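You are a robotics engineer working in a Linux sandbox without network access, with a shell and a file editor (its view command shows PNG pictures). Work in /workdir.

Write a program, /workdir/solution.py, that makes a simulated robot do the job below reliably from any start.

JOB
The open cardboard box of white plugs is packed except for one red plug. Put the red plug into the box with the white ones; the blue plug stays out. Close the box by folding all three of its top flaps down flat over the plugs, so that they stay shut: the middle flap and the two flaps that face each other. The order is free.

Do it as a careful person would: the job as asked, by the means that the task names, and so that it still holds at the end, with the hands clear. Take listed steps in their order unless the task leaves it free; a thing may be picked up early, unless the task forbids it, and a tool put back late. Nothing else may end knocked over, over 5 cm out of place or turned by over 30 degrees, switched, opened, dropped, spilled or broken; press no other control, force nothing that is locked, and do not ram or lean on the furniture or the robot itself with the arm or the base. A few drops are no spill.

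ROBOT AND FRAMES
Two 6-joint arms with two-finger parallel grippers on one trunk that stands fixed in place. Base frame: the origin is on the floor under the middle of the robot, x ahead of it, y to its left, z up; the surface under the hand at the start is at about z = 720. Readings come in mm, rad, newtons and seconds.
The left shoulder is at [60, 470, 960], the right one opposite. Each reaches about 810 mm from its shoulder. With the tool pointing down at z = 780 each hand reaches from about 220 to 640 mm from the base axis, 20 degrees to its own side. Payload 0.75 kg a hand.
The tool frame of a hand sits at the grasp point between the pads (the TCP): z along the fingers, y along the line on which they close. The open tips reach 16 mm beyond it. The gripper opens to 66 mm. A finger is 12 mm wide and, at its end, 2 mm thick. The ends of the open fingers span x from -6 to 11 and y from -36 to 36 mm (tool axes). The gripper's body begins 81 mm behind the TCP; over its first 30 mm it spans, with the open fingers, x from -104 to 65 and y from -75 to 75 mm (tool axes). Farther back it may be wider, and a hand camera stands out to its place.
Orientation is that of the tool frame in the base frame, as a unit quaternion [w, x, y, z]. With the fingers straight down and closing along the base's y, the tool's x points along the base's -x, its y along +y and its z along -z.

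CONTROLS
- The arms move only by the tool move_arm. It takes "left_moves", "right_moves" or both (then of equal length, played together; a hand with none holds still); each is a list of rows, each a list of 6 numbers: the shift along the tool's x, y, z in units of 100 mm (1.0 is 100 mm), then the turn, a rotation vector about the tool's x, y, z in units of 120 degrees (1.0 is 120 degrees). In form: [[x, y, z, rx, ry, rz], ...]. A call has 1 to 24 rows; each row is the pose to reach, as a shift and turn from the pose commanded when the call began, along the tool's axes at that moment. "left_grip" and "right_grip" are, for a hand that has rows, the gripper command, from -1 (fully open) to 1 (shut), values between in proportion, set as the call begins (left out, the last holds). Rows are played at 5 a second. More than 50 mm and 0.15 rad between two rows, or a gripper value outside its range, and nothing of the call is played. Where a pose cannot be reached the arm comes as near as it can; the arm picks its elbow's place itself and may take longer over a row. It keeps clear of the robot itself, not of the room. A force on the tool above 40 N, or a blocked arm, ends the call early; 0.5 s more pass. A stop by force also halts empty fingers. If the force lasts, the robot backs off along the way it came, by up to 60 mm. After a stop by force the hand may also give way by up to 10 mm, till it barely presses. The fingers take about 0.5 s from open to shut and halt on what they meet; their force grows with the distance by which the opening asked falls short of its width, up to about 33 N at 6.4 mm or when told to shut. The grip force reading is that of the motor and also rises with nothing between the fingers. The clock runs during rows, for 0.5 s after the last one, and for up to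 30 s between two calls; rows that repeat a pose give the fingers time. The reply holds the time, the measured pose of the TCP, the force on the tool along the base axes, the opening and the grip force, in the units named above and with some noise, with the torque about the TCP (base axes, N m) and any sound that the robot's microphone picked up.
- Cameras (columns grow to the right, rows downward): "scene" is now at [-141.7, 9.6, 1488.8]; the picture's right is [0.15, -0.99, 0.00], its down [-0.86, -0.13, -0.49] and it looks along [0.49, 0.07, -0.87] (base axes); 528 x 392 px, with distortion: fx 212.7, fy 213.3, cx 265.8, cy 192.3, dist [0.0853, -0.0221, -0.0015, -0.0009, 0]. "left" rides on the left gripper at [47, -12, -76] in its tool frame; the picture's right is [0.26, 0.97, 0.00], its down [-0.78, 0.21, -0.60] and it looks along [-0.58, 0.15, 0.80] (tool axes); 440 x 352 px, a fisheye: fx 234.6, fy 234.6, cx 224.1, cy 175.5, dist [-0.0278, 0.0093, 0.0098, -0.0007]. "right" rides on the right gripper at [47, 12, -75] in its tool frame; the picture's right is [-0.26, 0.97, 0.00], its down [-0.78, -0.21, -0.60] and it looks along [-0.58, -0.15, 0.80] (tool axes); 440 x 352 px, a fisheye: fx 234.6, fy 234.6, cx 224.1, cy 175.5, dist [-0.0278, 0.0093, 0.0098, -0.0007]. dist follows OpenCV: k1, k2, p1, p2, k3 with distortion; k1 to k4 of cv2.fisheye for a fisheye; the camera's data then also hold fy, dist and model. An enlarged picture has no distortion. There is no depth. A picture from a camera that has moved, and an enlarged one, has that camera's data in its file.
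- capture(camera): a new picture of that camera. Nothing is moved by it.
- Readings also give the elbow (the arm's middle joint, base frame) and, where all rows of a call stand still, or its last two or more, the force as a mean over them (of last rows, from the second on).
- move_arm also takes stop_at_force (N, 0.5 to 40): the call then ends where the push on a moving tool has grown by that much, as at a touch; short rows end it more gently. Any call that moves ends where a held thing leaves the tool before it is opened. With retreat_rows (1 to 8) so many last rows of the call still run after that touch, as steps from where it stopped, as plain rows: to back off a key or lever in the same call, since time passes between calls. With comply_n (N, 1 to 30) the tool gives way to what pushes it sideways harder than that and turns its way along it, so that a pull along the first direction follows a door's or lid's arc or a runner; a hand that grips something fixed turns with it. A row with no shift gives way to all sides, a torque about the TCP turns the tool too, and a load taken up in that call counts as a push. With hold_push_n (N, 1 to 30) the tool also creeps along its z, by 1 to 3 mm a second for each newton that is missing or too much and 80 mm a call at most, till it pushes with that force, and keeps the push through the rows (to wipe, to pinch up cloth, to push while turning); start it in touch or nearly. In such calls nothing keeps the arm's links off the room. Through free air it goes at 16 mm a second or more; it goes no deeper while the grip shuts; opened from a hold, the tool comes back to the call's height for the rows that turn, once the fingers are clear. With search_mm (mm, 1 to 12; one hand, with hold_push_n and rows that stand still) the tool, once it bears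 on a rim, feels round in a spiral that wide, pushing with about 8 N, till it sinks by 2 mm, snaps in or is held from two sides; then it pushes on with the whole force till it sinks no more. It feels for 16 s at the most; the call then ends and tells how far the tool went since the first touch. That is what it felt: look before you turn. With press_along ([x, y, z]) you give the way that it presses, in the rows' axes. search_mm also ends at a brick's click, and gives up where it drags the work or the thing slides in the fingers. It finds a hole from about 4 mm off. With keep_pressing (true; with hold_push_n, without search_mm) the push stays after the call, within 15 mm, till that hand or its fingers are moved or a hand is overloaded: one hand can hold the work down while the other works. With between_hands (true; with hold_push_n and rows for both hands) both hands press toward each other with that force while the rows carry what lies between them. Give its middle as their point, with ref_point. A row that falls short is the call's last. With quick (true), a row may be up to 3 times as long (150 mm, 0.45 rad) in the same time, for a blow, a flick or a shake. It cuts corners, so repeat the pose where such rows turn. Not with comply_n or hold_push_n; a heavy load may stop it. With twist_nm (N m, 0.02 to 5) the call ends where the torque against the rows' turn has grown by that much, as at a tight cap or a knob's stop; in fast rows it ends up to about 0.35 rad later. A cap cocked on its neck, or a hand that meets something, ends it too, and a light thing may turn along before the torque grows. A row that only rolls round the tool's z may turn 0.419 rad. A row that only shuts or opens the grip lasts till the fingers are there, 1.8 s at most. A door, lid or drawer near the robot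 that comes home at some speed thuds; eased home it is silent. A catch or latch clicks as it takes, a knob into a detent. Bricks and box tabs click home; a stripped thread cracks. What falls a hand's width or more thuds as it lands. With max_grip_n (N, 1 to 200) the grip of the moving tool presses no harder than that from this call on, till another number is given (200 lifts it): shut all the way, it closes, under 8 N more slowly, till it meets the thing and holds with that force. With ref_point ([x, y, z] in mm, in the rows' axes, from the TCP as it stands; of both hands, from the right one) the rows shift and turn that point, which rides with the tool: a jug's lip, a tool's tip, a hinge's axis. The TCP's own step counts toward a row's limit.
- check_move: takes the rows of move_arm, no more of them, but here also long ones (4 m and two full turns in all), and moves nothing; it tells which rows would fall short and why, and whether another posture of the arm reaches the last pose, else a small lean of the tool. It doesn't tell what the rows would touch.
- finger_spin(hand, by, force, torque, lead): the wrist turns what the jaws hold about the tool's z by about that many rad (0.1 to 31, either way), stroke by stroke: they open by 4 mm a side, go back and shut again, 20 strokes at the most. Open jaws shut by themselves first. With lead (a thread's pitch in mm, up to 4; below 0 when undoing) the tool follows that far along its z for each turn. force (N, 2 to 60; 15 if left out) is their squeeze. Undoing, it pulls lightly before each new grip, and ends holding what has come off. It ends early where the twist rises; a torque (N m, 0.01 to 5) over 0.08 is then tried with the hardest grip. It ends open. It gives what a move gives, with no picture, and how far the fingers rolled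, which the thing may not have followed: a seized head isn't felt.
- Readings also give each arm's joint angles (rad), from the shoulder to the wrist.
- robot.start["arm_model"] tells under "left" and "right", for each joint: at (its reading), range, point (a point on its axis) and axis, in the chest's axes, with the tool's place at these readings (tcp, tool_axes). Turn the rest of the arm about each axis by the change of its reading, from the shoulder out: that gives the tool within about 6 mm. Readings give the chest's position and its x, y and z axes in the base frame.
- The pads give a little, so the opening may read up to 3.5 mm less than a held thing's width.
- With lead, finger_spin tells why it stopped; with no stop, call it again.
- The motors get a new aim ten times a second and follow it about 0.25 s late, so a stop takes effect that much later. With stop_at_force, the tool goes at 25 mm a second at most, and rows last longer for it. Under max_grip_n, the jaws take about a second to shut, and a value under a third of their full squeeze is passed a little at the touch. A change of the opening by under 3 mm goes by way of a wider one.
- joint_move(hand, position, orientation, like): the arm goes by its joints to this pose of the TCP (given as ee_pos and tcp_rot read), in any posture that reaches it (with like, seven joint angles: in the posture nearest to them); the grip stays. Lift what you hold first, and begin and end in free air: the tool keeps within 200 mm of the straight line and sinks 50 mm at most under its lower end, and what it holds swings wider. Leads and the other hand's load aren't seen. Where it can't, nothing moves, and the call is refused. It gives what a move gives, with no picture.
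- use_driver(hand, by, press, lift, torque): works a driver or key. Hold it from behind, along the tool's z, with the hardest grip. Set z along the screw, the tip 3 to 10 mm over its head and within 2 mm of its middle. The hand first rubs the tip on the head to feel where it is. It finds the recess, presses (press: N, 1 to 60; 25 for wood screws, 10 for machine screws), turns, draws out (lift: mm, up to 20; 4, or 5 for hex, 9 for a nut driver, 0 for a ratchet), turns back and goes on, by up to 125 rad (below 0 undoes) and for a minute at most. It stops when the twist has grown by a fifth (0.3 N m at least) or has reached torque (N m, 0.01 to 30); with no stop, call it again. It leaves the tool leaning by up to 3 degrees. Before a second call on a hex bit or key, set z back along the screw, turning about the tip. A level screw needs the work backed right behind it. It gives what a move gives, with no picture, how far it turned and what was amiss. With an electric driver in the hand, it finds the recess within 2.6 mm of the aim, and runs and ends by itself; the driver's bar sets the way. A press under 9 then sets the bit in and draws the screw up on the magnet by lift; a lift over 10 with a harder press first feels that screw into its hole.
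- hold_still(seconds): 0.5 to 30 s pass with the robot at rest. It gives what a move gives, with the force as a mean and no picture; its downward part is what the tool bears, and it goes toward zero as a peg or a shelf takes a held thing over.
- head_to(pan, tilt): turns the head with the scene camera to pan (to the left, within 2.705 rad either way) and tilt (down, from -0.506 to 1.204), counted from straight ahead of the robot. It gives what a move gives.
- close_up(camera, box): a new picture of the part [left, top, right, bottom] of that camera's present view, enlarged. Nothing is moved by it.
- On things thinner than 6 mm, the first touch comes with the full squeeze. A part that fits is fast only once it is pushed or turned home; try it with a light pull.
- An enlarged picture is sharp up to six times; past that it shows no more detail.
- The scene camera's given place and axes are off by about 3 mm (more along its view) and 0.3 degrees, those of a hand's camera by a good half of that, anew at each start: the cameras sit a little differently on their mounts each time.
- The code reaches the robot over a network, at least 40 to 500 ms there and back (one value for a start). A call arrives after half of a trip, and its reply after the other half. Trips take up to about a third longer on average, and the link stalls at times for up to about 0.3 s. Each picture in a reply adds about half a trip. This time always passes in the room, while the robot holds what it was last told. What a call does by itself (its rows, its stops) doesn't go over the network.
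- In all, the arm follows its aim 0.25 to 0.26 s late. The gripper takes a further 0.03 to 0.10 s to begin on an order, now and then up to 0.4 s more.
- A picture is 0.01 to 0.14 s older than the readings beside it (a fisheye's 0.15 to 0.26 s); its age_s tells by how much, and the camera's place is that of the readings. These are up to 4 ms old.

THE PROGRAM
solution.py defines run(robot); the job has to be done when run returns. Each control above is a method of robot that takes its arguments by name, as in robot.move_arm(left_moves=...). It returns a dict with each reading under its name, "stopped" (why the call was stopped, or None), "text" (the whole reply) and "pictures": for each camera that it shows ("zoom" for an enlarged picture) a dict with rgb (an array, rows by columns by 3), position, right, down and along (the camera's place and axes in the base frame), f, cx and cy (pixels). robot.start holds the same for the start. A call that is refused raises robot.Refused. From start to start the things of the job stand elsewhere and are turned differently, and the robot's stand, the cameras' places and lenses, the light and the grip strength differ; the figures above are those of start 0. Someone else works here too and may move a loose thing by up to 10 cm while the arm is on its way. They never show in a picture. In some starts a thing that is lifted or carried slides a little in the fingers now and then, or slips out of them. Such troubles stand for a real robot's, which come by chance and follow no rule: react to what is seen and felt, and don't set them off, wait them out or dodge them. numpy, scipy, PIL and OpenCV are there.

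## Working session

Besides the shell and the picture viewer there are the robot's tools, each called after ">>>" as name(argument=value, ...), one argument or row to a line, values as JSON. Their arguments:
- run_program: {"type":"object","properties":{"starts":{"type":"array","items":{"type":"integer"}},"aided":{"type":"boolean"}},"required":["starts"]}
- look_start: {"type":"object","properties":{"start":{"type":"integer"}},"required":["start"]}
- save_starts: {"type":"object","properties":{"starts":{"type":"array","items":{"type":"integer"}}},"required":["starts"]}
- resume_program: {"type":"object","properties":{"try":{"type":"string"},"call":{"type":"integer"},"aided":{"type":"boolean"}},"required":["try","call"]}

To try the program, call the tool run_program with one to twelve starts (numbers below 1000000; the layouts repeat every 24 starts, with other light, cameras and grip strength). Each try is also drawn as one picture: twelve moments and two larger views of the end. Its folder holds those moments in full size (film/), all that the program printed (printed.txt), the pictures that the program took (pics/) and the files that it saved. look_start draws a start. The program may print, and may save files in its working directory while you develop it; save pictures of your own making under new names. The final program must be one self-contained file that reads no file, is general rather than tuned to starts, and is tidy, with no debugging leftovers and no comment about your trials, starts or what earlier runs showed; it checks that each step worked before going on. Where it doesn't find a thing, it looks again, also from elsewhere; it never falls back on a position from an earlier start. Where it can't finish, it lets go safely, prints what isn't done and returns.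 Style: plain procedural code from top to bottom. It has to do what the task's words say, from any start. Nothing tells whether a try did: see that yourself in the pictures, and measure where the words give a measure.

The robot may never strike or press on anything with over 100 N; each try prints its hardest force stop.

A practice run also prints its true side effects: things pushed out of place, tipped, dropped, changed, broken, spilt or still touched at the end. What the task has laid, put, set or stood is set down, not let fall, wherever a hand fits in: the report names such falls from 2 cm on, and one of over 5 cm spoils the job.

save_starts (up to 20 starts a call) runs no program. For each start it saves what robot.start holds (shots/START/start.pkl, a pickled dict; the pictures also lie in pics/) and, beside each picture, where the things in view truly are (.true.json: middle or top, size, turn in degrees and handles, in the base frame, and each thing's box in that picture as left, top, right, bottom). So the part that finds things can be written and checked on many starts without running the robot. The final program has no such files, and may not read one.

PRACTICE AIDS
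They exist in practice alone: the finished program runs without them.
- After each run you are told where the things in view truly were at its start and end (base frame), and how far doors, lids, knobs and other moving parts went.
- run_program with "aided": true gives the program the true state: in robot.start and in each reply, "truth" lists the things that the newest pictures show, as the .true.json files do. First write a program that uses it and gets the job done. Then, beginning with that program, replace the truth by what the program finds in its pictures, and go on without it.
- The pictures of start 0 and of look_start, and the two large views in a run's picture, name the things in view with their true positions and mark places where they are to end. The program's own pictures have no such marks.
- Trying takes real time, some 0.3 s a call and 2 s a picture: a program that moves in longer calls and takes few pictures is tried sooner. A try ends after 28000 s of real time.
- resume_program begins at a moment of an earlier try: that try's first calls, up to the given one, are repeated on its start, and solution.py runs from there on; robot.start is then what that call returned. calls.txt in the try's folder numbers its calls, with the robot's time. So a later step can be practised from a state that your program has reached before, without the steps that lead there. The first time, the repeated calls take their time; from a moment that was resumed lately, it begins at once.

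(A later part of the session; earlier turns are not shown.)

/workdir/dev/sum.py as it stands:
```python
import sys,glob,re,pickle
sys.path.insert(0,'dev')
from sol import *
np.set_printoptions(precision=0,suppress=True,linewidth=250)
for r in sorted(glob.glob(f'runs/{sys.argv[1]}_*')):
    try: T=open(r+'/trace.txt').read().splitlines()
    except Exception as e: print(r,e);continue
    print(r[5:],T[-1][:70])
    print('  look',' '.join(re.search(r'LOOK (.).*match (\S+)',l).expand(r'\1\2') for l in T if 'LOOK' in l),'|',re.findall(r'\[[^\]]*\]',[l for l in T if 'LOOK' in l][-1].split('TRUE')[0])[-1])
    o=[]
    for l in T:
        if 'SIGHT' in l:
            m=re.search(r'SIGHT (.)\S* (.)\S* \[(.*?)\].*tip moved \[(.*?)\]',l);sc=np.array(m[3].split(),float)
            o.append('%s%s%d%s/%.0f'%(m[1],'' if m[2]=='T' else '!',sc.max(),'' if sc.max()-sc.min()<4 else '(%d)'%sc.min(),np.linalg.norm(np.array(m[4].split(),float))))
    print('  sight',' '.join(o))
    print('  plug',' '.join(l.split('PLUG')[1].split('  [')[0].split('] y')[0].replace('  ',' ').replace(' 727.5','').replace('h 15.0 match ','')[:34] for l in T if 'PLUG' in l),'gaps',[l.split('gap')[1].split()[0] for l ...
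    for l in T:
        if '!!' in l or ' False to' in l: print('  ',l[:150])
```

>>> run_program(
  starts=[30000,30001,30002,30003,30004,30005,30006,30007,30008,30009,30010,30011],
)

```text
start 30000: the program ran to its end; ended at 169 s after 106 calls; force stops 0; side effects: none; picture: runs/024_start30000/film.png
truly, at the start (base frame, mm): red plug middle [460.0, -180.0, 727.0], turned -90.0 degrees; cardboard box middle [348.0, 59.0, 759.0], turned -109.0 degrees; back box flap middle [427.0, 31.0, 824.0], turned to 100.0 degrees (shut 0.0, open 100.0); left box flap middle [381.0, 161.0, 790.0], turned to 204.3 degrees (shut 0.0, open 204.0); right box flap middle [311.0, -40.0, 787.0], turned to 212.3 degrees (shut 0.0, open 212.0); white plug middle [290.0, 4.0, 766.0], turned 89.0 degrees; white plug middle [311.0, 24.0, 756.0], turned 3.0 degrees; white plug middle [346.0, -11.0, 731.0], turned -109.0 degrees; white plug middle [337.0, 26.0, 748.0], turned 85.0 degrees; white plug middle [279.0, 37.0, 756.0], turned -180.0 degrees; white plug middle [369.0, 51.0, 746.0], turned 143.0 degrees; white plug middle [306.0, 18.0, 731.0], turned -14.0 degrees; white plug middle [274.0, 30.0, 731.0], turned 163.0 degrees; blue plug middle [380.0, -250.0, 727.0], turned -90.0 degrees; white plug middle [365.0, 40.0, 731.0], turned -21.0 degrees; white plug middle [402.0, 44.0, 731.0], turned 165.0 degrees
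truly, at the end (base frame, mm): red plug middle [365.0, 63.0, 762.0], turned -64.0 degrees; cardboard box middle [349.0, 59.0, 759.0], turned -109.0 degrees; back box flap middle [398.0, 42.0, 797.0], turned to -0.0 degrees (shut 0.0, open 100.0); left box flap middle [368.0, 119.0, 799.0], turned to -0.0 degrees (shut 0.0, open 204.0); right box flap middle [326.0, 0.0, 799.0], turned to -0.0 degrees (shut 0.0, open 212.0); pliers handle middle [447.0, 444.0, 810.0], turned to 0.0 degrees (shut 0.0, open 36.0); steel pliers middle [452.0, 432.0, 809.0], turned -90.0 degrees; blue plug middle [380.0, -250.0, 727.0], turned -90.0 degrees; insulating tape roll middle [514.0, 471.0, 814.0], turned -70.0 degrees; white plug middle [351.0, 111.0, 760.0], turned 81.0 degrees; glass cup middle [566.0, 439.0, 839.0], turned -90.0 degrees; white plug middle [330.0, 126.0, 746.0], turned 116.0 degrees; white plug middle [301.0, 107.0, 761.0], turned 152.0 degrees; black screwdriver middle [466.0, 520.0, 814.0], turned 95.0 degrees; white plug middle [318.0, 126.0, 731.0], turned 167.0 degrees; white plug middle [353.0, 112.0, 731.0], turned -24.0 degrees
truly, parts that move: back box flap turns from 0 (shut) to 100 (open) degrees: 100 at the start, -0 to 100 on the way, -0 at the end; left box flap turns from 0 (shut) to 204 (open) degrees: 204.3 at the start, -0 to 204.5 on the way, -0 at the end; right box flap turns from 0 (shut) to 212 (open) degrees: 212.3 at the start, -0 to 212.6 on the way, -0 at the end; pliers handle turns from 0 (shut) to 36 (open) degrees: 0 at the start, 0 to 0 on the way, 0 at the end
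Done: the red plug is in the box and all three flaps lie flat.

start 30001: the program ran to its end; ended at 169 s after 103 calls; force stops 0; side effects: none; picture: runs/024_start30001/film.png
truly, at the start (base frame, mm): red plug middle [460.0, -180.0, 727.0], turned -90.0 degrees; cardboard box middle [341.0, 57.0, 759.0], turned -80.0 degrees; back box flap middle [424.0, 72.0, 824.0], turned to 100.0 degrees (shut 0.0, open 100.0); left box flap middle [320.0, 163.0, 790.0], turned to 204.3 degrees (shut 0.0, open 204.0); right box flap middle [357.0, -48.0, 787.0], turned to 212.3 degrees (shut 0.0, open 212.0); white plug middle [318.0, -19.0, 766.0], turned 118.0 degrees; white plug middle [326.0, 8.0, 756.0], turned 32.0 degrees; white plug middle [291.0, 4.0, 756.0], turned -150.0 degrees; white plug middle [347.0, 23.0, 748.0], turned 114.0 degrees; white plug middle [291.0, -5.0, 731.0], turned -168.0 degrees; white plug middle [373.0, -5.0, 731.0], turned -80.0 degrees; white plug middle [324.0, 0.0, 731.0], turned 15.0 degrees; white plug middle [284.0, 32.0, 746.0], turned 11.0 degrees; white plug middle [305.0, 51.0, 750.0], turned 5.0 degrees; white plug middle [363.0, 60.0, 746.0], turned 173.0 degrees; white plug middle [275.0, 75.0, 761.0], turned -178.0 degrees
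truly, at the end (base frame, mm): red plug middle [349.0, 56.0, 763.0], turned -52.0 degrees; cardboard box middle [342.0, 54.0, 759.0], turned -80.0 degrees; back box flap middle [393.0, 62.0, 797.0], turned to -0.0 degrees (shut 0.0, open 100.0); left box flap middle [329.0, 115.0, 799.0], turned to -0.0 degrees (shut 0.0, open 204.0); right box flap middle [350.0, -8.0, 799.0], turned to -0.0 degrees (shut 0.0, open 212.0); pliers handle middle [447.0, 444.0, 810.0], turned to 0.0 degrees (shut 0.0, open 36.0); steel pliers middle [452.0, 432.0, 809.0], turned -90.0 degrees; blue plug middle [380.0, -250.0, 727.0], turned -90.0 degrees; insulating tape roll middle [514.0, 471.0, 814.0], turned -70.0 degrees; glass cup middle [566.0, 439.0, 839.0], turned -90.0 degrees; black screwdriver middle [466.0, 520.0, 814.0], turned 95.0 degrees; white plug middle [318.0, 101.0, 760.0], turned 111.0 degrees; white plug middle [367.0, 114.0, 746.0], turned -161.0 degrees; stripped cord end middle [519.0, 283.0, 727.0], turned 48.0 degrees; white plug middle [293.0, 103.0, 746.0], turned 145.0 degrees; white plug middle [390.0, 113.0, 731.0], turned 12.0 degrees
truly, parts that move: back box flap turns from 0 (shut) to 100 (open) degrees: 100 at the start, 0 to 100 on the way, -0 at the end; left box flap turns from 0 (shut) to 204 (open) degrees: 204.3 at the start, -0 to 204.5 on the way, -0 at the end; right box flap turns from 0 (shut) to 212 (open) degrees: 212.3 at the start, -0 to 212.6 on the way, -0 at the end; pliers handle turns from 0 (shut) to 36 (open) degrees: 0 at the start, 0 to 0 on the way, 0 at the end
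Done: the red plug is in the box and all three flaps lie flat.

start 30002: the program ran to its end; ended at 180 s after 106 calls; force stops 0; side effects: none; picture: runs/024_start30002/film.png
truly, at the start (base frame, mm): red plug middle [460.0, -130.0, 727.0], turned -90.0 degrees; cardboard box middle [336.0, 117.0, 759.0], turned -114.0 degrees; back box flap middle [413.0, 83.0, 824.0], turned to 100.0 degrees (shut 0.0, open 100.0); left box flap middle [377.0, 216.0, 790.0], turned to 204.3 degrees (shut 0.0, open 204.0); right box flap middle [291.0, 21.0, 787.0], turned to 212.3 degrees (shut 0.0, open 212.0); white plug middle [274.0, 66.0, 766.0], turned 84.0 degrees; white plug middle [296.0, 85.0, 756.0], turned -2.0 degrees; white plug middle [322.0, 85.0, 748.0], turned 80.0 degrees; white plug middle [328.0, 48.0, 731.0], turned -114.0 degrees; white plug middle [356.0, 107.0, 746.0], turned 139.0 degrees; white plug middle [265.0, 101.0, 756.0], turned 176.0 degrees; white plug middle [388.0, 98.0, 731.0], turned 160.0 degrees; white plug middle [291.0, 79.0, 731.0], turned -19.0 degrees; white plug middle [351.0, 97.0, 731.0], turned -26.0 degrees; white plug middle [303.0, 132.0, 750.0], turned -29.0 degrees; white plug middle [260.0, 94.0, 731.0], turned 158.0 degrees
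truly, at the end (base frame, mm): red plug middle [344.0, 121.0, 762.0], turned -39.0 degrees; cardboard box middle [336.0, 116.0, 759.0], turned -114.0 degrees; back box flap middle [383.0, 95.0, 797.0], turned to -0.0 degrees (shut 0.0, open 100.0); left box flap middle [359.0, 174.0, 799.0], turned to -0.0 degrees (shut 0.0, open 204.0); right box flap middle [308.0, 60.0, 799.0], turned to -0.0 degrees (shut 0.0, open 212.0); steel pliers middle [452.0, 482.0, 809.0], turned -90.0 degrees; pliers handle middle [447.0, 494.0, 810.0], turned to 0.0 degrees (shut 0.0, open 36.0); white plug middle [342.0, 168.0, 760.0], turned 77.0 degrees; white plug middle [291.0, 168.0, 761.0], turned 147.0 degrees; white plug middle [322.0, 184.0, 746.0], turned 112.0 degrees; blue plug middle [380.0, -200.0, 727.0], turned -90.0 degrees; white plug middle [344.0, 168.0, 731.0], turned -29.0 degrees; white plug middle [302.0, 131.0, 750.0], turned -29.0 degrees; white plug middle [345.0, 145.0, 744.0], turned 157.0 degrees; white plug middle [390.0, 152.0, 746.0], turned 166.0 degrees; white plug middle [274.0, 128.0, 746.0], turned -23.0 degrees
truly, parts that move: back box flap turns from 0 (shut) to 100 (open) degrees: 100 at the start, -0 to 100 on the way, -0 at the end; left box flap turns from 0 (shut) to 204 (open) degrees: 204.3 at the start, -0 to 204.5 on the way, -0 at the end; right box flap turns from 0 (shut) to 212 (open) degrees: 212.3 at the start, -0 to 212.6 on the way, -0 at the end; pliers handle turns from 0 (shut) to 36 (open) degrees: 0 at the start, 0 to 0 on the way, 0 at the end
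Done: the red plug is in the box and all three flaps lie flat.

start 30003: the program ran to its end; ended at 164 s after 103 calls; force stops 0; side effects: none; picture: runs/024_start30003/film.png
truly, at the start (base frame, mm): red plug middle [460.0, -180.0, 727.0], turned -90.0 degrees; cardboard box middle [336.0, 77.0, 759.0], turned -96.0 degrees; back box flap middle [419.0, 68.0, 824.0], turned to 100.0 degrees (shut 0.0, open 100.0); left box flap middle [345.0, 184.0, 790.0], turned to 204.3 degrees (shut 0.0, open 204.0); right box flap middle [323.0, -28.0, 787.0], turned to 212.3 degrees (shut 0.0, open 212.0); white plug middle [325.0, 128.0, 760.0], turned 94.0 degrees; white plug middle [376.0, 128.0, 746.0], turned -176.0 degrees; white plug middle [302.0, 137.0, 746.0], turned 130.0 degrees; white plug middle [278.0, 113.0, 761.0], turned 166.0 degrees; white plug middle [336.0, 106.0, 744.0], turned 174.0 degrees; white plug middle [292.0, 10.0, 766.0], turned 102.0 degrees; white plug middle [328.0, 128.0, 731.0], turned -12.0 degrees; white plug middle [364.0, 127.0, 731.0], turned 169.0 degrees; white plug middle [398.0, 121.0, 731.0], turned -4.0 degrees; white plug middle [300.0, 81.0, 750.0], turned -11.0 degrees; white plug middle [358.0, 74.0, 746.0], turned 157.0 degrees
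truly, at the end (base frame, mm): red plug middle [352.0, 81.0, 762.0], turned -53.0 degrees; cardboard box middle [337.0, 76.0, 759.0], turned -96.0 degrees; back box flap middle [388.0, 70.0, 797.0], turned to -0.0 degrees (shut 0.0, open 100.0); left box flap middle [342.0, 139.0, 799.0], turned to -0.0 degrees (shut 0.0, open 204.0); right box flap middle [328.0, 14.0, 799.0], turned to -0.0 degrees (shut 0.0, open 212.0); pliers handle middle [447.0, 444.0, 810.0], turned to 0.0 degrees (shut 0.0, open 36.0); steel pliers middle [452.0, 432.0, 809.0], turned -90.0 degrees; blue plug middle [380.0, -250.0, 727.0], turned -90.0 degrees; insulating tape roll middle [514.0, 471.0, 814.0], turned -70.0 degrees; white plug middle [327.0, 127.0, 760.0], turned 94.0 degrees; glass cup middle [566.0, 439.0, 839.0], turned -90.0 degrees; black screwdriver middle [466.0, 520.0, 814.0], turned 95.0 degrees; white plug middle [303.0, 137.0, 746.0], turned 129.0 degrees; white plug middle [279.0, 112.0, 761.0], turned 165.0 degrees; white plug middle [378.0, 127.0, 746.0], turned -177.0 degrees; white plug middle [329.0, 129.0, 731.0], turned -10.0 degrees
truly, parts that move: back box flap turns from 0 (shut) to 100 (open) degrees: 100 at the start, -0 to 100 on the way, -0 at the end; left box flap turns from 0 (shut) to 204 (open) degrees: 204.3 at the start, -0 to 204.5 on the way, -0 at the end; right box flap turns from 0 (shut) to 212 (open) degrees: 212.3 at the start, -0 to 212.5 on the way, -0 at the end; pliers handle turns from 0 (shut) to 36 (open) degrees: 0 at the start, 0 to 0 on the way, 0 at the end
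Done: the red plug is in the box and all three flaps lie flat.

start 30004: the program ran to its end; ended at 172 s after 102 calls; force stops 0; side effects: none; picture: runs/024_start30004/film.png
truly, at the start (base frame, mm): red plug middle [510.0, -180.0, 727.0], turned -90.0 degrees; cardboard box middle [385.0, 43.0, 759.0], turned -87.0 degrees; back box flap middle [469.0, 48.0, 824.0], turned to 100.0 degrees (shut 0.0, open 100.0); left box flap middle [376.0, 150.0, 790.0], turned to 204.3 degrees (shut 0.0, open 204.0); right box flap middle [389.0, -63.0, 787.0], turned to 212.3 degrees (shut 0.0, open 212.0); white plug middle [353.0, -30.0, 766.0], turned 112.0 degrees; white plug middle [329.0, -4.0, 756.0], turned -157.0 degrees; white plug middle [364.0, -4.0, 756.0], turned 26.0 degrees; white plug middle [366.0, 92.0, 760.0], turned 104.0 degrees; white plug middle [328.0, -13.0, 731.0], turned -175.0 degrees; white plug middle [387.0, 8.0, 748.0], turned 107.0 degrees; white plug middle [362.0, -12.0, 731.0], turned 8.0 degrees; white plug middle [325.0, 25.0, 746.0], turned 5.0 degrees; white plug middle [410.0, -22.0, 731.0], turned -86.0 degrees; white plug middle [341.0, 97.0, 746.0], turned 139.0 degrees; white plug middle [322.0, 69.0, 761.0], turned 175.0 degrees
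truly, at the end (base frame, mm): red plug middle [403.0, 45.0, 762.0], turned -46.0 degrees; cardboard box middle [386.0, 42.0, 759.0], turned -87.0 degrees; back box flap middle [437.0, 44.0, 797.0], turned to -0.0 degrees (shut 0.0, open 100.0); left box flap middle [380.0, 104.0, 799.0], turned to -0.0 degrees (shut 0.0, open 204.0); right box flap middle [387.0, -21.0, 799.0], turned to -0.0 degrees (shut 0.0, open 212.0); pliers handle middle [497.0, 444.0, 810.0], turned to 0.0 degrees (shut 0.0, open 36.0); steel pliers middle [502.0, 432.0, 809.0], turned -90.0 degrees; blue plug middle [430.0, -250.0, 727.0], turned -90.0 degrees; insulating tape roll middle [564.0, 471.0, 814.0], turned -70.0 degrees; white plug middle [368.0, 91.0, 760.0], turned 104.0 degrees; black screwdriver middle [516.0, 520.0, 814.0], turned 95.0 degrees; glass cup middle [616.0, 439.0, 839.0], turned -90.0 degrees; white plug middle [343.0, 96.0, 746.0], turned 139.0 degrees; extension cord middle [382.0, 332.0, 673.0]; white plug middle [323.0, 68.0, 761.0], turned 174.0 degrees; white plug middle [418.0, 98.0, 746.0], turned -167.0 degrees
truly, parts that move: back box flap turns from 0 (shut) to 100 (open) degrees: 100 at the start, -0 to 100 on the way, -0 at the end; left box flap turns from 0 (shut) to 204 (open) degrees: 204.3 at the start, -0 to 204.5 on the way, -0 at the end; right box flap turns from 0 (shut) to 212 (open) degrees: 212.3 at the start, -0 to 212.6 on the way, -0 at the end; pliers handle turns from 0 (shut) to 36 (open) degrees: 0 at the start, 0 to 0 on the way, 0 at the end
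Done: the red plug is in the box and all three flaps lie flat.

start 30005: the program ran to its end; ended at 193 s after 94 calls; force stops 0; side effects: none; picture: runs/024_start30005/film.png
truly, at the start (base frame, mm): red plug middle [460.0, -130.0, 727.0], turned -90.0 degrees; cardboard box middle [353.0, 99.0, 759.0], turned -101.0 degrees; back box flap middle [435.0, 83.0, 824.0], turned to 100.0 degrees (shut 0.0, open 100.0); left box flap middle [371.0, 205.0, 790.0], turned to 204.3 degrees (shut 0.0, open 204.0); right box flap middle [330.0, -5.0, 787.0], turned to 212.3 degrees (shut 0.0, open 212.0); white plug middle [303.0, 36.0, 766.0], turned 97.0 degrees; white plug middle [321.0, 59.0, 756.0], turned 11.0 degrees; white plug middle [346.0, 65.0, 748.0], turned 93.0 degrees; white plug middle [287.0, 68.0, 756.0], turned -171.0 degrees; white plug middle [361.0, 30.0, 731.0], turned -101.0 degrees; white plug middle [375.0, 94.0, 746.0], turned 151.0 degrees; white plug middle [317.0, 52.0, 731.0], turned -6.0 degrees; white plug middle [284.0, 60.0, 731.0], turned 171.0 degrees; white plug middle [317.0, 106.0, 750.0], turned -17.0 degrees; white plug middle [291.0, 96.0, 746.0], turned -10.0 degrees; white plug middle [372.0, 83.0, 731.0], turned -13.0 degrees
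truly, at the end (base frame, mm): red plug middle [364.0, 97.0, 762.0], turned -58.0 degrees; cardboard box middle [354.0, 97.0, 759.0], turned -101.0 degrees; back box flap middle [404.0, 87.0, 797.0], turned to -0.0 degrees (shut 0.0, open 100.0); left box flap middle [364.0, 159.0, 799.0], turned to -0.0 degrees (shut 0.0, open 204.0); right box flap middle [339.0, 36.0, 799.0], turned to -0.0 degrees (shut 0.0, open 212.0); steel pliers middle [452.0, 482.0, 809.0], turned -90.0 degrees; pliers handle middle [447.0, 494.0, 810.0], turned to 0.0 degrees (shut 0.0, open 36.0); white plug middle [348.0, 150.0, 760.0], turned 89.0 degrees; white plug middle [325.0, 161.0, 746.0], turned 124.0 degrees; white plug middle [299.0, 139.0, 761.0], turned 160.0 degrees; blue plug middle [380.0, -200.0, 727.0], turned -90.0 degrees; white plug middle [314.0, 159.0, 731.0], turned 175.0 degrees; white plug middle [350.0, 150.0, 731.0], turned -16.0 degrees; white plug middle [399.0, 144.0, 746.0], turned 178.0 degrees; white plug middle [357.0, 128.0, 744.0], turned 169.0 degrees; white plug middle [318.0, 105.0, 750.0], turned -16.0 degrees
truly, parts that move: back box flap turns from 0 (shut) to 100 (open) degrees: 100 at the start, -0 to 100 on the way, -0 at the end; left box flap turns from 0 (shut) to 204 (open) degrees: 204.3 at the start, -0 to 204.5 on the way, -0 at the end; right box flap turns from 0 (shut) to 212 (open) degrees: 212.3 at the start, -0 to 212.6 on the way, -0 at the end; pliers handle turns from 0 (shut) to 36 (open) degrees: 0 at the start, 0 to 0 on the way, 0 at the end
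Done: the red plug is in the box and all three flaps lie flat.

start 30006: the program ran to its end; ended at 170 s after 103 calls; force stops 0; side effects: none; picture: runs/024_start30006/film.png
truly, at the start (base frame, mm): red plug middle [460.0, -130.0, 727.0], turned -90.0 degrees; cardboard box middle [354.0, 84.0, 759.0], turned -88.0 degrees; back box flap middle [438.0, 87.0, 824.0], turned to 100.0 degrees (shut 0.0, open 100.0); left box flap middle [348.0, 191.0, 790.0], turned to 204.3 degrees (shut 0.0, open 204.0); right box flap middle [355.0, -22.0, 787.0], turned to 212.3 degrees (shut 0.0, open 212.0); white plug middle [320.0, 12.0, 766.0], turned 110.0 degrees; white plug middle [297.0, 38.0, 756.0], turned -158.0 degrees; white plug middle [337.0, 133.0, 760.0], turned 102.0 degrees; white plug middle [332.0, 38.0, 756.0], turned 24.0 degrees; white plug middle [291.0, 111.0, 761.0], turned 174.0 degrees; white plug middle [387.0, 140.0, 746.0], turned -169.0 degrees; white plug middle [296.0, 30.0, 731.0], turned -176.0 degrees; white plug middle [312.0, 139.0, 746.0], turned 137.0 degrees; white plug middle [355.0, 49.0, 748.0], turned 106.0 degrees; white plug middle [294.0, 67.0, 746.0], turned 3.0 degrees; white plug middle [350.0, 113.0, 744.0], turned -178.0 degrees
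truly, at the end (base frame, mm): red plug middle [358.0, 90.0, 763.0], turned -57.0 degrees; cardboard box middle [356.0, 83.0, 759.0], turned -88.0 degrees; back box flap middle [407.0, 84.0, 797.0], turned to -0.0 degrees (shut 0.0, open 100.0); left box flap middle [351.0, 145.0, 799.0], turned to -0.0 degrees (shut 0.0, open 204.0); right box flap middle [355.0, 20.0, 799.0], turned to -0.0 degrees (shut 0.0, open 212.0); steel pliers middle [452.0, 482.0, 809.0], turned -90.0 degrees; pliers handle middle [447.0, 494.0, 810.0], turned to 0.0 degrees (shut 0.0, open 36.0); white plug middle [339.0, 132.0, 760.0], turned 102.0 degrees; blue plug middle [380.0, -200.0, 727.0], turned -90.0 degrees; white plug middle [314.0, 138.0, 746.0], turned 137.0 degrees; white plug middle [293.0, 111.0, 761.0], turned 173.0 degrees; white plug middle [389.0, 139.0, 746.0], turned -169.0 degrees; white plug middle [341.0, 133.0, 731.0], turned -3.0 degrees; white plug middle [303.0, 134.0, 731.0], turned -172.0 degrees; white plug middle [351.0, 113.0, 744.0], turned -175.0 degrees; white plug middle [377.0, 137.0, 731.0], turned 176.0 degrees
truly, parts that move: back box flap turns from 0 (shut) to 100 (open) degrees: 100 at the start, -0 to 100 on the way, -0 at the end; left box flap turns from 0 (shut) to 204 (open) degrees: 204.3 at the start, -0 to 204.5 on the way, -0 at the end; right box flap turns from 0 (shut) to 212 (open) degrees: 212.3 at the start, -0 to 212.6 on the way, -0 at the end; pliers handle turns from 0 (shut) to 36 (open) degrees: 0 at the start, 0 to 0 on the way, 0 at the end
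Done: the red plug is in the box and all three flaps lie flat.

start 30007: the program ran to its end; ended at 179 s after 101 calls; force stops 0; side effects: none; picture: runs/024_start30007/film.png
truly, at the start (base frame, mm): red plug middle [410.0, -130.0, 727.0], turned -90.0 degrees; cardboard box middle [283.0, 87.0, 759.0], turned -91.0 degrees; back box flap middle [367.0, 86.0, 824.0], turned to 100.0 degrees (shut 0.0, open 100.0); left box flap middle [282.0, 195.0, 790.0], turned to 204.3 degrees (shut 0.0, open 204.0); right box flap middle [279.0, -19.0, 787.0], turned to 212.3 degrees (shut 0.0, open 212.0); glass cup middle [516.0, 489.0, 839.0], turned -90.0 degrees; steel pliers middle [402.0, 482.0, 809.0], turned -90.0 degrees; pliers handle middle [397.0, 494.0, 810.0], turned to 0.0 degrees (shut 0.0, open 36.0); white plug middle [246.0, 16.0, 766.0], turned 108.0 degrees; insulating tape roll middle [464.0, 521.0, 814.0], turned -70.0 degrees; white plug middle [259.0, 42.0, 756.0], turned 22.0 degrees; white plug middle [303.0, 20.0, 731.0], turned -91.0 degrees; white plug middle [283.0, 52.0, 748.0], turned 103.0 degrees; plug cover middle [483.0, 320.0, 731.0], turned 48.0 degrees; white plug middle [224.0, 44.0, 756.0], turned -161.0 degrees; brass pin middle [493.0, 299.0, 726.0], turned 48.0 degrees
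truly, at the end (base frame, mm): red plug middle [296.0, 93.0, 762.0], turned -47.0 degrees; cardboard box middle [284.0, 87.0, 759.0], turned -91.0 degrees; back box flap middle [335.0, 86.0, 797.0], turned to -0.0 degrees (shut 0.0, open 100.0); left box flap middle [282.0, 149.0, 799.0], turned to -0.0 degrees (shut 0.0, open 204.0); right box flap middle [280.0, 24.0, 799.0], turned to -0.0 degrees (shut 0.0, open 212.0); steel pliers middle [402.0, 482.0, 809.0], turned -90.0 degrees; pliers handle middle [397.0, 494.0, 810.0], turned to 0.0 degrees (shut 0.0, open 36.0); glass cup middle [516.0, 489.0, 839.0], turned -90.0 degrees; blue plug middle [330.0, -200.0, 727.0], turned -90.0 degrees; insulating tape roll middle [464.0, 521.0, 814.0], turned -70.0 degrees; white plug middle [269.0, 137.0, 760.0], turned 100.0 degrees; stripped cord end middle [469.0, 333.0, 727.0], turned 48.0 degrees; plug cover middle [483.0, 320.0, 731.0], turned 48.0 degrees; white plug middle [319.0, 141.0, 746.0], turned -171.0 degrees; cover screw middle [487.0, 317.0, 727.0], turned 48.0 degrees; brass pin middle [493.0, 299.0, 726.0], turned 48.0 degrees
truly, parts that move: back box flap turns from 0 (shut) to 100 (open) degrees: 100 at the start, -0 to 100 on the way, -0 at the end; left box flap turns from 0 (shut) to 204 (open) degrees: 204.3 at the start, -0 to 204.6 on the way, -0 at the end; right box flap turns from 0 (shut) to 212 (open) degrees: 212.3 at the start, -0 to 212.6 on the way, -0 at the end; pliers handle turns from 0 (shut) to 36 (open) degrees: 0 at the start, 0 to 0 on the way, 0 at the end
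Done: the red plug is in the box and all three flaps lie flat.

start 30008: the program ran to its end; ended at 167 s after 97 calls; force stops 0; side effects: none; picture: runs/024_start30008/film.png
truly, at the start (base frame, mm): red plug middle [460.0, -180.0, 727.0], turned -90.0 degrees; cardboard box middle [370.0, 78.0, 759.0], turned -91.0 degrees; back box flap middle [454.0, 76.0, 824.0], turned to 100.0 degrees (shut 0.0, open 100.0); left box flap middle [369.0, 186.0, 790.0], turned to 204.3 degrees (shut 0.0, open 204.0); right box flap middle [366.0, -28.0, 787.0], turned to 212.3 degrees (shut 0.0, open 212.0); white plug middle [332.0, 7.0, 766.0], turned 107.0 degrees; white plug middle [311.0, 35.0, 756.0], turned -161.0 degrees; white plug middle [346.0, 33.0, 756.0], turned 21.0 degrees; white plug middle [369.0, 43.0, 748.0], turned 103.0 degrees; white plug middle [309.0, 27.0, 731.0], turned -179.0 degrees; white plug middle [390.0, 11.0, 731.0], turned -91.0 degrees; white plug middle [343.0, 25.0, 731.0], turned 4.0 degrees; white plug middle [309.0, 64.0, 746.0], turned 0.0 degrees; white plug middle [393.0, 77.0, 746.0], turned 161.0 degrees; white plug middle [334.0, 79.0, 750.0], turned -7.0 degrees; white plug middle [309.0, 108.0, 761.0], turned 171.0 degrees
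truly, at the end (base frame, mm): red plug middle [379.0, 72.0, 762.0], turned -62.0 degrees; cardboard box middle [371.0, 77.0, 759.0], turned -91.0 degrees; back box flap middle [422.0, 76.0, 797.0], turned to -0.0 degrees (shut 0.0, open 100.0); left box flap middle [370.0, 140.0, 799.0], turned to -0.0 degrees (shut 0.0, open 204.0); right box flap middle [367.0, 14.0, 799.0], turned to -0.0 degrees (shut 0.0, open 212.0); pliers handle middle [447.0, 444.0, 810.0], turned to 0.0 degrees (shut 0.0, open 36.0); steel pliers middle [452.0, 432.0, 809.0], turned -90.0 degrees; blue plug middle [380.0, -250.0, 727.0], turned -90.0 degrees; insulating tape roll middle [514.0, 471.0, 814.0], turned -70.0 degrees; glass cup middle [566.0, 439.0, 839.0], turned -90.0 degrees; white plug middle [357.0, 127.0, 760.0], turned 100.0 degrees; black screwdriver middle [466.0, 520.0, 814.0], turned 95.0 degrees; white plug middle [332.0, 134.0, 746.0], turned 134.0 degrees; white plug middle [310.0, 108.0, 761.0], turned 170.0 degrees; white plug middle [407.0, 131.0, 746.0], turned -172.0 degrees; white plug middle [358.0, 128.0, 731.0], turned -6.0 degrees
truly, parts that move: back box flap turns from 0 (shut) to 100 (open) degrees: 100 at the start, -0 to 100 on the way, -0 at the end; left box flap turns from 0 (shut) to 204 (open) degrees: 204.3 at the start, -0 to 204.5 on the way, -0 at the end; right box flap turns from 0 (shut) to 212 (open) degrees: 212.3 at the start, -0 to 212.6 on the way, -0 at the end; pliers handle turns from 0 (shut) to 36 (open) degrees: 0 at the start, 0 to 0 on the way, 0 at the end
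Done: the red plug is in the box and all three flaps lie flat.

start 30009: the program ran to its end; ended at 156 s after 88 calls; force stops 0; side effects: none; picture: runs/024_start30009/film.png
truly, at the start (base frame, mm): red plug middle [460.0, -130.0, 727.0], turned -90.0 degrees; cardboard box middle [326.0, 63.0, 759.0], turned -107.0 degrees; back box flap middle [406.0, 39.0, 824.0], turned to 100.0 degrees (shut 0.0, open 100.0); left box flap middle [354.0, 167.0, 790.0], turned to 204.3 degrees (shut 0.0, open 204.0); right box flap middle [293.0, -38.0, 787.0], turned to 212.3 degrees (shut 0.0, open 212.0); white plug middle [325.0, 116.0, 760.0], turned 84.0 degrees; white plug middle [275.0, 109.0, 761.0], turned 155.0 degrees; white plug middle [303.0, 129.0, 746.0], turned 119.0 degrees; white plug middle [375.0, 106.0, 746.0], turned 173.0 degrees; white plug middle [331.0, 92.0, 744.0], turned 164.0 degrees; white plug middle [327.0, 115.0, 731.0], turned -23.0 degrees; white plug middle [271.0, 5.0, 766.0], turned 92.0 degrees; white plug middle [291.0, 74.0, 750.0], turned -22.0 degrees; white plug middle [292.0, 128.0, 731.0], turned 169.0 degrees; white plug middle [363.0, 107.0, 731.0], turned 158.0 degrees; white plug middle [395.0, 95.0, 731.0], turned -15.0 degrees
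truly, at the end (base frame, mm): red plug middle [339.0, 67.0, 762.0], turned -71.0 degrees; cardboard box middle [327.0, 64.0, 759.0], turned -107.0 degrees; back box flap middle [376.0, 49.0, 797.0], turned to -0.0 degrees (shut 0.0, open 100.0); left box flap middle [342.0, 125.0, 799.0], turned to -0.0 degrees (shut 0.0, open 204.0); right box flap middle [306.0, 4.0, 799.0], turned to -0.0 degrees (shut 0.0, open 212.0); steel pliers middle [452.0, 482.0, 809.0], turned -90.0 degrees; pliers handle middle [447.0, 494.0, 810.0], turned to 0.0 degrees (shut 0.0, open 36.0); blue plug middle [380.0, -200.0, 727.0], turned -90.0 degrees; white plug middle [326.0, 116.0, 760.0], turned 84.0 degrees; white plug middle [304.0, 130.0, 746.0], turned 119.0 degrees; white plug middle [276.0, 110.0, 761.0], turned 155.0 degrees; white plug middle [328.0, 116.0, 731.0], turned -22.0 degrees; insulating tape roll middle [514.0, 521.0, 814.0], turned -70.0 degrees; white plug middle [292.0, 129.0, 731.0], turned 169.0 degrees; white plug middle [376.0, 107.0, 746.0], turned 173.0 degrees; glass cup middle [566.0, 489.0, 839.0], turned -90.0 degrees
truly, parts that move: back box flap turns from 0 (shut) to 100 (open) degrees: 100 at the start, -0 to 100 on the way, -0 at the end; left box flap turns from 0 (shut) to 204 (open) degrees: 204.3 at the start, -0 to 204.5 on the way, -0 at the end; right box flap turns from 0 (shut) to 212 (open) degrees: 212.3 at the start, -0 to 212.5 on the way, -0 at the end; pliers handle turns from 0 (shut) to 36 (open) degrees: 0 at the start, 0 to 0 on the way, 0 at the end
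Done: the red plug is in the box and all three flaps lie flat.

start 30010: the program ran to its end; ended at 166 s after 102 calls; force stops 0; side effects: none; picture: runs/024_start30010/film.png
truly, at the start (base frame, mm): red plug middle [460.0, -130.0, 727.0], turned -90.0 degrees; cardboard box middle [334.0, 54.0, 759.0], turned -92.0 degrees; back box flap middle [418.0, 52.0, 824.0], turned to 100.0 degrees (shut 0.0, open 100.0); left box flap middle [334.0, 162.0, 790.0], turned to 204.3 degrees (shut 0.0, open 204.0); right box flap middle [329.0, -52.0, 787.0], turned to 212.3 degrees (shut 0.0, open 212.0); white plug middle [319.0, 104.0, 760.0], turned 99.0 degrees; white plug middle [296.0, -16.0, 766.0], turned 107.0 degrees; white plug middle [370.0, 108.0, 746.0], turned -172.0 degrees; white plug middle [393.0, 102.0, 731.0], turned 0.0 degrees; white plug middle [331.0, 83.0, 744.0], turned 179.0 degrees; white plug middle [358.0, 106.0, 731.0], turned 173.0 degrees; white plug middle [295.0, 112.0, 746.0], turned 134.0 degrees; white plug middle [273.0, 85.0, 761.0], turned 170.0 degrees; white plug middle [309.0, 9.0, 756.0], turned 21.0 degrees; white plug middle [322.0, 104.0, 731.0], turned -7.0 degrees; white plug middle [357.0, 52.0, 746.0], turned 161.0 degrees
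truly, at the end (base frame, mm): red plug middle [348.0, 61.0, 762.0], turned -70.0 degrees; cardboard box middle [335.0, 53.0, 759.0], turned -92.0 degrees; back box flap middle [386.0, 51.0, 797.0], turned to -0.0 degrees (shut 0.0, open 100.0); left box flap middle [335.0, 116.0, 799.0], turned to -0.0 degrees (shut 0.0, open 204.0); right box flap middle [331.0, -10.0, 799.0], turned to -0.0 degrees (shut 0.0, open 212.0); steel pliers middle [452.0, 482.0, 809.0], turned -90.0 degrees; pliers handle middle [447.0, 494.0, 810.0], turned to 0.0 degrees (shut 0.0, open 36.0); blue plug middle [380.0, -200.0, 727.0], turned -90.0 degrees; white plug middle [322.0, 103.0, 760.0], turned 100.0 degrees; insulating tape roll middle [514.0, 521.0, 814.0], turned -70.0 degrees; white plug middle [297.0, 111.0, 746.0], turned 134.0 degrees; glass cup middle [566.0, 489.0, 839.0], turned -90.0 degrees; white plug middle [275.0, 85.0, 761.0], turned 169.0 degrees; white plug middle [372.0, 107.0, 746.0], turned -172.0 degrees; extension cord middle [332.0, 382.0, 673.0]; white plug middle [323.0, 105.0, 731.0], turned -6.0 degrees
truly, parts that move: back box flap turns from 0 (shut) to 100 (open) degrees: 100 at the start, -0 to 100 on the way, -0 at the end; left box flap turns from 0 (shut) to 204 (open) degrees: 204.3 at the start, -0 to 204.5 on the way, -0 at the end; right box flap turns from 0 (shut) to 212 (open) degrees: 212.3 at the start, -0 to 212.6 on the way, -0 at the end; pliers handle turns from 0 (shut) to 36 (open) degrees: 0 at the start, 0 to 0 on the way, 0 at the end
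Done: the red plug is in the box and all three flaps lie flat.

start 30011: the program ran to its end; ended at 171 s after 103 calls; force stops 0; side effects: none; picture: runs/024_start30011/film.png
truly, at the start (base frame, mm): red plug middle [410.0, -180.0, 727.0], turned -90.0 degrees; cardboard box middle [280.0, 75.0, 759.0], turned -92.0 degrees; back box flap middle [364.0, 72.0, 824.0], turned to 100.0 degrees (shut 0.0, open 100.0); left box flap middle [281.0, 183.0, 790.0], turned to 204.3 degrees (shut 0.0, open 204.0); right box flap middle [274.0, -31.0, 787.0], turned to 212.3 degrees (shut 0.0, open 212.0); steel pliers middle [402.0, 432.0, 809.0], turned -90.0 degrees; glass cup middle [516.0, 439.0, 839.0], turned -90.0 degrees; pliers handle middle [397.0, 444.0, 810.0], turned to 0.0 degrees (shut 0.0, open 36.0); insulating tape roll middle [464.0, 471.0, 814.0], turned -70.0 degrees; white plug middle [241.0, 5.0, 766.0], turned 106.0 degrees; plug cover middle [483.0, 270.0, 731.0], turned 48.0 degrees; white plug middle [255.0, 30.0, 756.0], turned 20.0 degrees; white plug middle [279.0, 40.0, 748.0], turned 102.0 degrees; white plug middle [298.0, 8.0, 731.0], turned -92.0 degrees; lead plug middle [483.0, 270.0, 724.0], turned 48.0 degrees; white plug middle [303.0, 73.0, 746.0], turned 160.0 degrees
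truly, at the end (base frame, mm): red plug middle [293.0, 80.0, 763.0], turned -66.0 degrees; cardboard box middle [280.0, 75.0, 759.0], turned -92.0 degrees; back box flap middle [331.0, 74.0, 797.0], turned to -0.0 degrees (shut 0.0, open 100.0); left box flap middle [280.0, 138.0, 799.0], turned to -0.0 degrees (shut 0.0, open 204.0); right box flap middle [276.0, 13.0, 799.0], turned to -0.0 degrees (shut 0.0, open 212.0); steel pliers middle [402.0, 432.0, 809.0], turned -90.0 degrees; pliers handle middle [397.0, 444.0, 810.0], turned to 0.0 degrees (shut 0.0, open 36.0); glass cup middle [516.0, 439.0, 839.0], turned -90.0 degrees; insulating tape roll middle [464.0, 471.0, 814.0], turned -70.0 degrees; blue plug middle [330.0, -250.0, 727.0], turned -90.0 degrees; black screwdriver middle [416.0, 520.0, 814.0], turned 95.0 degrees; stripped cord end middle [470.0, 283.0, 727.0], turned 48.0 degrees; white plug middle [266.0, 126.0, 760.0], turned 99.0 degrees; plug cover middle [483.0, 270.0, 731.0], turned 48.0 degrees; cover screw middle [487.0, 267.0, 727.0], turned 48.0 degrees; white plug middle [317.0, 129.0, 746.0], turned -172.0 degrees
truly, parts that move: back box flap turns from 0 (shut) to 100 (open) degrees: 100 at the start, -0 to 100 on the way, -0 at the end; left box flap turns from 0 (shut) to 204 (open) degrees: 204.3 at the start, -0 to 204.5 on the way, -0 at the end; right box flap turns from 0 (shut) to 212 (open) degrees: 212.3 at the start, -0 to 212.6 on the way, -0 at the end; pliers handle turns from 0 (shut) to 36 (open) degrees: 0 at the start, 0 to 0 on the way, 0 at the end
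Done: the red plug is in the box and all three flaps lie flat.
```

```bash
cd /workdir && python3 dev/sum.py 024 | cut -c1-250
```

```text
024_start30000 Done: the red plug is in the box and all three flaps lie flat.
  look T0.63 T0.66 T0.65 T0.63 T0.58 | [0. 0. 0.]
  sight r52/10 r54/2 r53/10 r42/1 r48/2 l43/5 l54/5 l64/4 r65/9 r60/2 r63/4
  plug  [ 467.3 -180.7] 0 0.88   [ 486.3 -179.7 726.1] -10 0.89   [ 472.6 -179.1] -1 0.90   [ 471.2 -178.2 729.1] 0 0.91  gaps ['27.0']
024_start30001 Done: the red plug is in the box and all three flaps lie flat.
  look T0.76 T0.76 T0.70 T0.66 T0.60 | [0. 0. 2.]
  sight r60/9 r64/5 l64/3 l54/12 l46/3 l68/2 l58/12 l63/5 r71/11 r69/3 r68/3
  plug  [ 461.9 -178.7 724.4] 0 0.86   [ 481.7 -176.9] -6 0.88   [ 468. -172.4 730.9] 0 0.91   [ 466.2 -172.  732.4] 0 0.91  gaps ['27.0']
024_start30002 Done: the red plug is in the box and all three flaps lie flat.
  look T0.66 T0.65 T0.66 T0.66 T0.56 | [0. 0. 0.]
  sight r51/2 r58/6 l48/3 l58/5 l58/3 l49/3 l66/3 l65/2 r66/2 r68/1 r66/2
  plug  [ 461.2 -128.1] 0 0.88   [ 470.7 -131.7 739.4] 0 0.88   [ 467.8 -128.9 735.5] 0 0.90  gaps ['27.0']
024_start30003 Done: the red plug is in the box and all three flaps lie flat.
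  look T0.73 T0.73 T0.69 T0.66 T0.58 | [0. 0. 4.]
  sight r57/11 r55/7 l58/9 l50/4 l40/4 l63(51)/10 l53/1 l57/3 r69/16 r65/9 r61/1
  plug  [ 471.3 -183. ] -1 0.88   [ 492.8 -177.9] 0 0.89   [ 469.9 -179.1 731. ] 0 0.91   [ 468.3 -178.4 734. ] 0 0.90  gaps ['27.0']
024_start30004 Done: the red plug is in the box and all three flaps lie flat.
  look T0.79 T0.79 T0.76 T0.73 T0.69 | [0. 0. 1.]
  sight r62/6 r65/2 l50/7 l56/8 l!20/0 l61/7 l60/11 l60/5 r71/6 r64/1 r62/1
  plug  [ 510.8 -176.8] 1 0.88   [ 521.9 -173.4] -9 0.85   [ 515.7 -175.7] 1 0.91  gaps ['26.9']
024_start30005 Done: the red plug is in the box and all three flaps lie flat.
  look T0.72 T0.72 T0.69 T0.68 T0.58 | [0. 0. 0.]
  sight r58/9 r62/3 l65/4 l54/5 l50/3 l53(29)/4 l57/5 l62/2 r70/10 r64/2 r69/2
  plug  [ 471.1 -129.3 725.9] -1 0.88   [ 475.8 -120.3 728.8] 0 0.86   [ 471.7 -124. ] 1 0.89  gaps ['26.7']
024_start30006 Done: the red plug is in the box and all three flaps lie flat.
  look T0.70 T0.70 T0.65 T0.65 T0.61 | [0. 0. 0.]
  sight r59/10 r56/2 l52/9 l49/4 l!18(9)/0 l59/9 l58/4 l60/1 r70(64)/11 r60/7 r64/3
  plug  [ 472.6 -133. ] 1 0.88   [ 473.3 -132.6 726.1] -3 0.85   [ 471.4 -134.2 724.4] 0 0.88  gaps ['26.8']
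024_start30007 Done: the red plug is in the box and all three flaps lie flat.
  look T0.64 T0.64 T0.59 T0.57 T0.51 | [0. 0. 0.]
  sight r57/2 r66/2 l47/15 l53/12 l47/4 l51/17 l57/3 l59/1 r66/1 r66/5 r63/1
  plug  [ 415.8 -130.5 725.9] 0 0.90   [ 421.8 -131.3] -6 0.89   [ 416.9 -132.7] 0 0.91  gaps ['26.8']
024_start30008 Done: the red plug is in the box and all three flaps lie flat.
  look T0.72 T0.72 T0.68 T0.67 T0.63 | [0. 0. 0.]
  sight r57/8 r63/7 l56(50)/4 l56/10 l49/2 l65(57)/4 l51/8 l53/4 r69/7 r63/3 r58/4
  plug  [ 461.4 -183.1 725.9] 0 0.86   [ 470.5 -185.4] -3 0.85   [ 467.1 -179.9 729. ] 0 0.89  gaps ['26.7']
024_start30009 Done: the red plug is in the box and all three flaps lie flat.
  look T0.71 T0.71 T0.69 T0.67 T0.63 | [0. 0. 0.]
  sight r58/5 r47/3 r57/5 r57/4 r56/4 l44/10 l55/5 l57/4 r70/6 r73/5 r63/3
  plug  [ 462. -122.8 730.6] 0 0.87   [ 476. -125.8] -1 0.86   [ 470.3 -128.7 724.2] 0 0.91  gaps ['26.9']
024_start30010 Done: the red plug is in the box and all three flaps lie flat.
  look T0.74 T0.75 T0.68 T0.67 T0.62 | [0. 0. 0.]
  sight r65/14 r54/4 l69/12 l54/2 l49/4 l71/15 l60/2 l63/3 r74/15 r70/6 r67/2
  plug  [ 470.4 -139.2 730.6] 0 0.90   [ 473.6 -140.6] 0 0.88   [ 470.1 -140.9] 0 0.92  gaps ['27.0']
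024_start30011 Done: the red plug is in the box and all three flaps lie flat.
  look T0.62 T0.62 T0.58 T0.56 T0.52 | [0. 0. 0.]
  sight r56/7 r73/6 l55/3 l58/13 l50/2 l66/4 l59/10 l60/2 r68/4 r68/4 r65/2
  plug  [ 411.6 -179.3 725.9] 0 0.86   [ 428.5 -173.1] -1 0.88   [ 411.7 -173.1 732.9] 0 0.91   [ 412.5 -172.6 732.6] 0 0.91  gaps ['27.0']
```

```bash
cd /workdir && cat dev/build.sh && dev/build.sh final && wc -l solution.py && python -m py_compile solution.py && ls runs | tail -5
```

```text
#!/bin/bash
cd /workdir; cat dev/p1.py dev/p2.py dev/p3.py dev/p4.py > dev/sol.py
if [ "$1" = final ]; then cp dev/sol.py solution.py; else cat dev/sol.py dev/wrap.py $1 > solution.py; fi
python3 -m py_compile solution.py
882 solution.py
024_start30007
024_start30008
024_start30009
024_start30010
024_start30011
```

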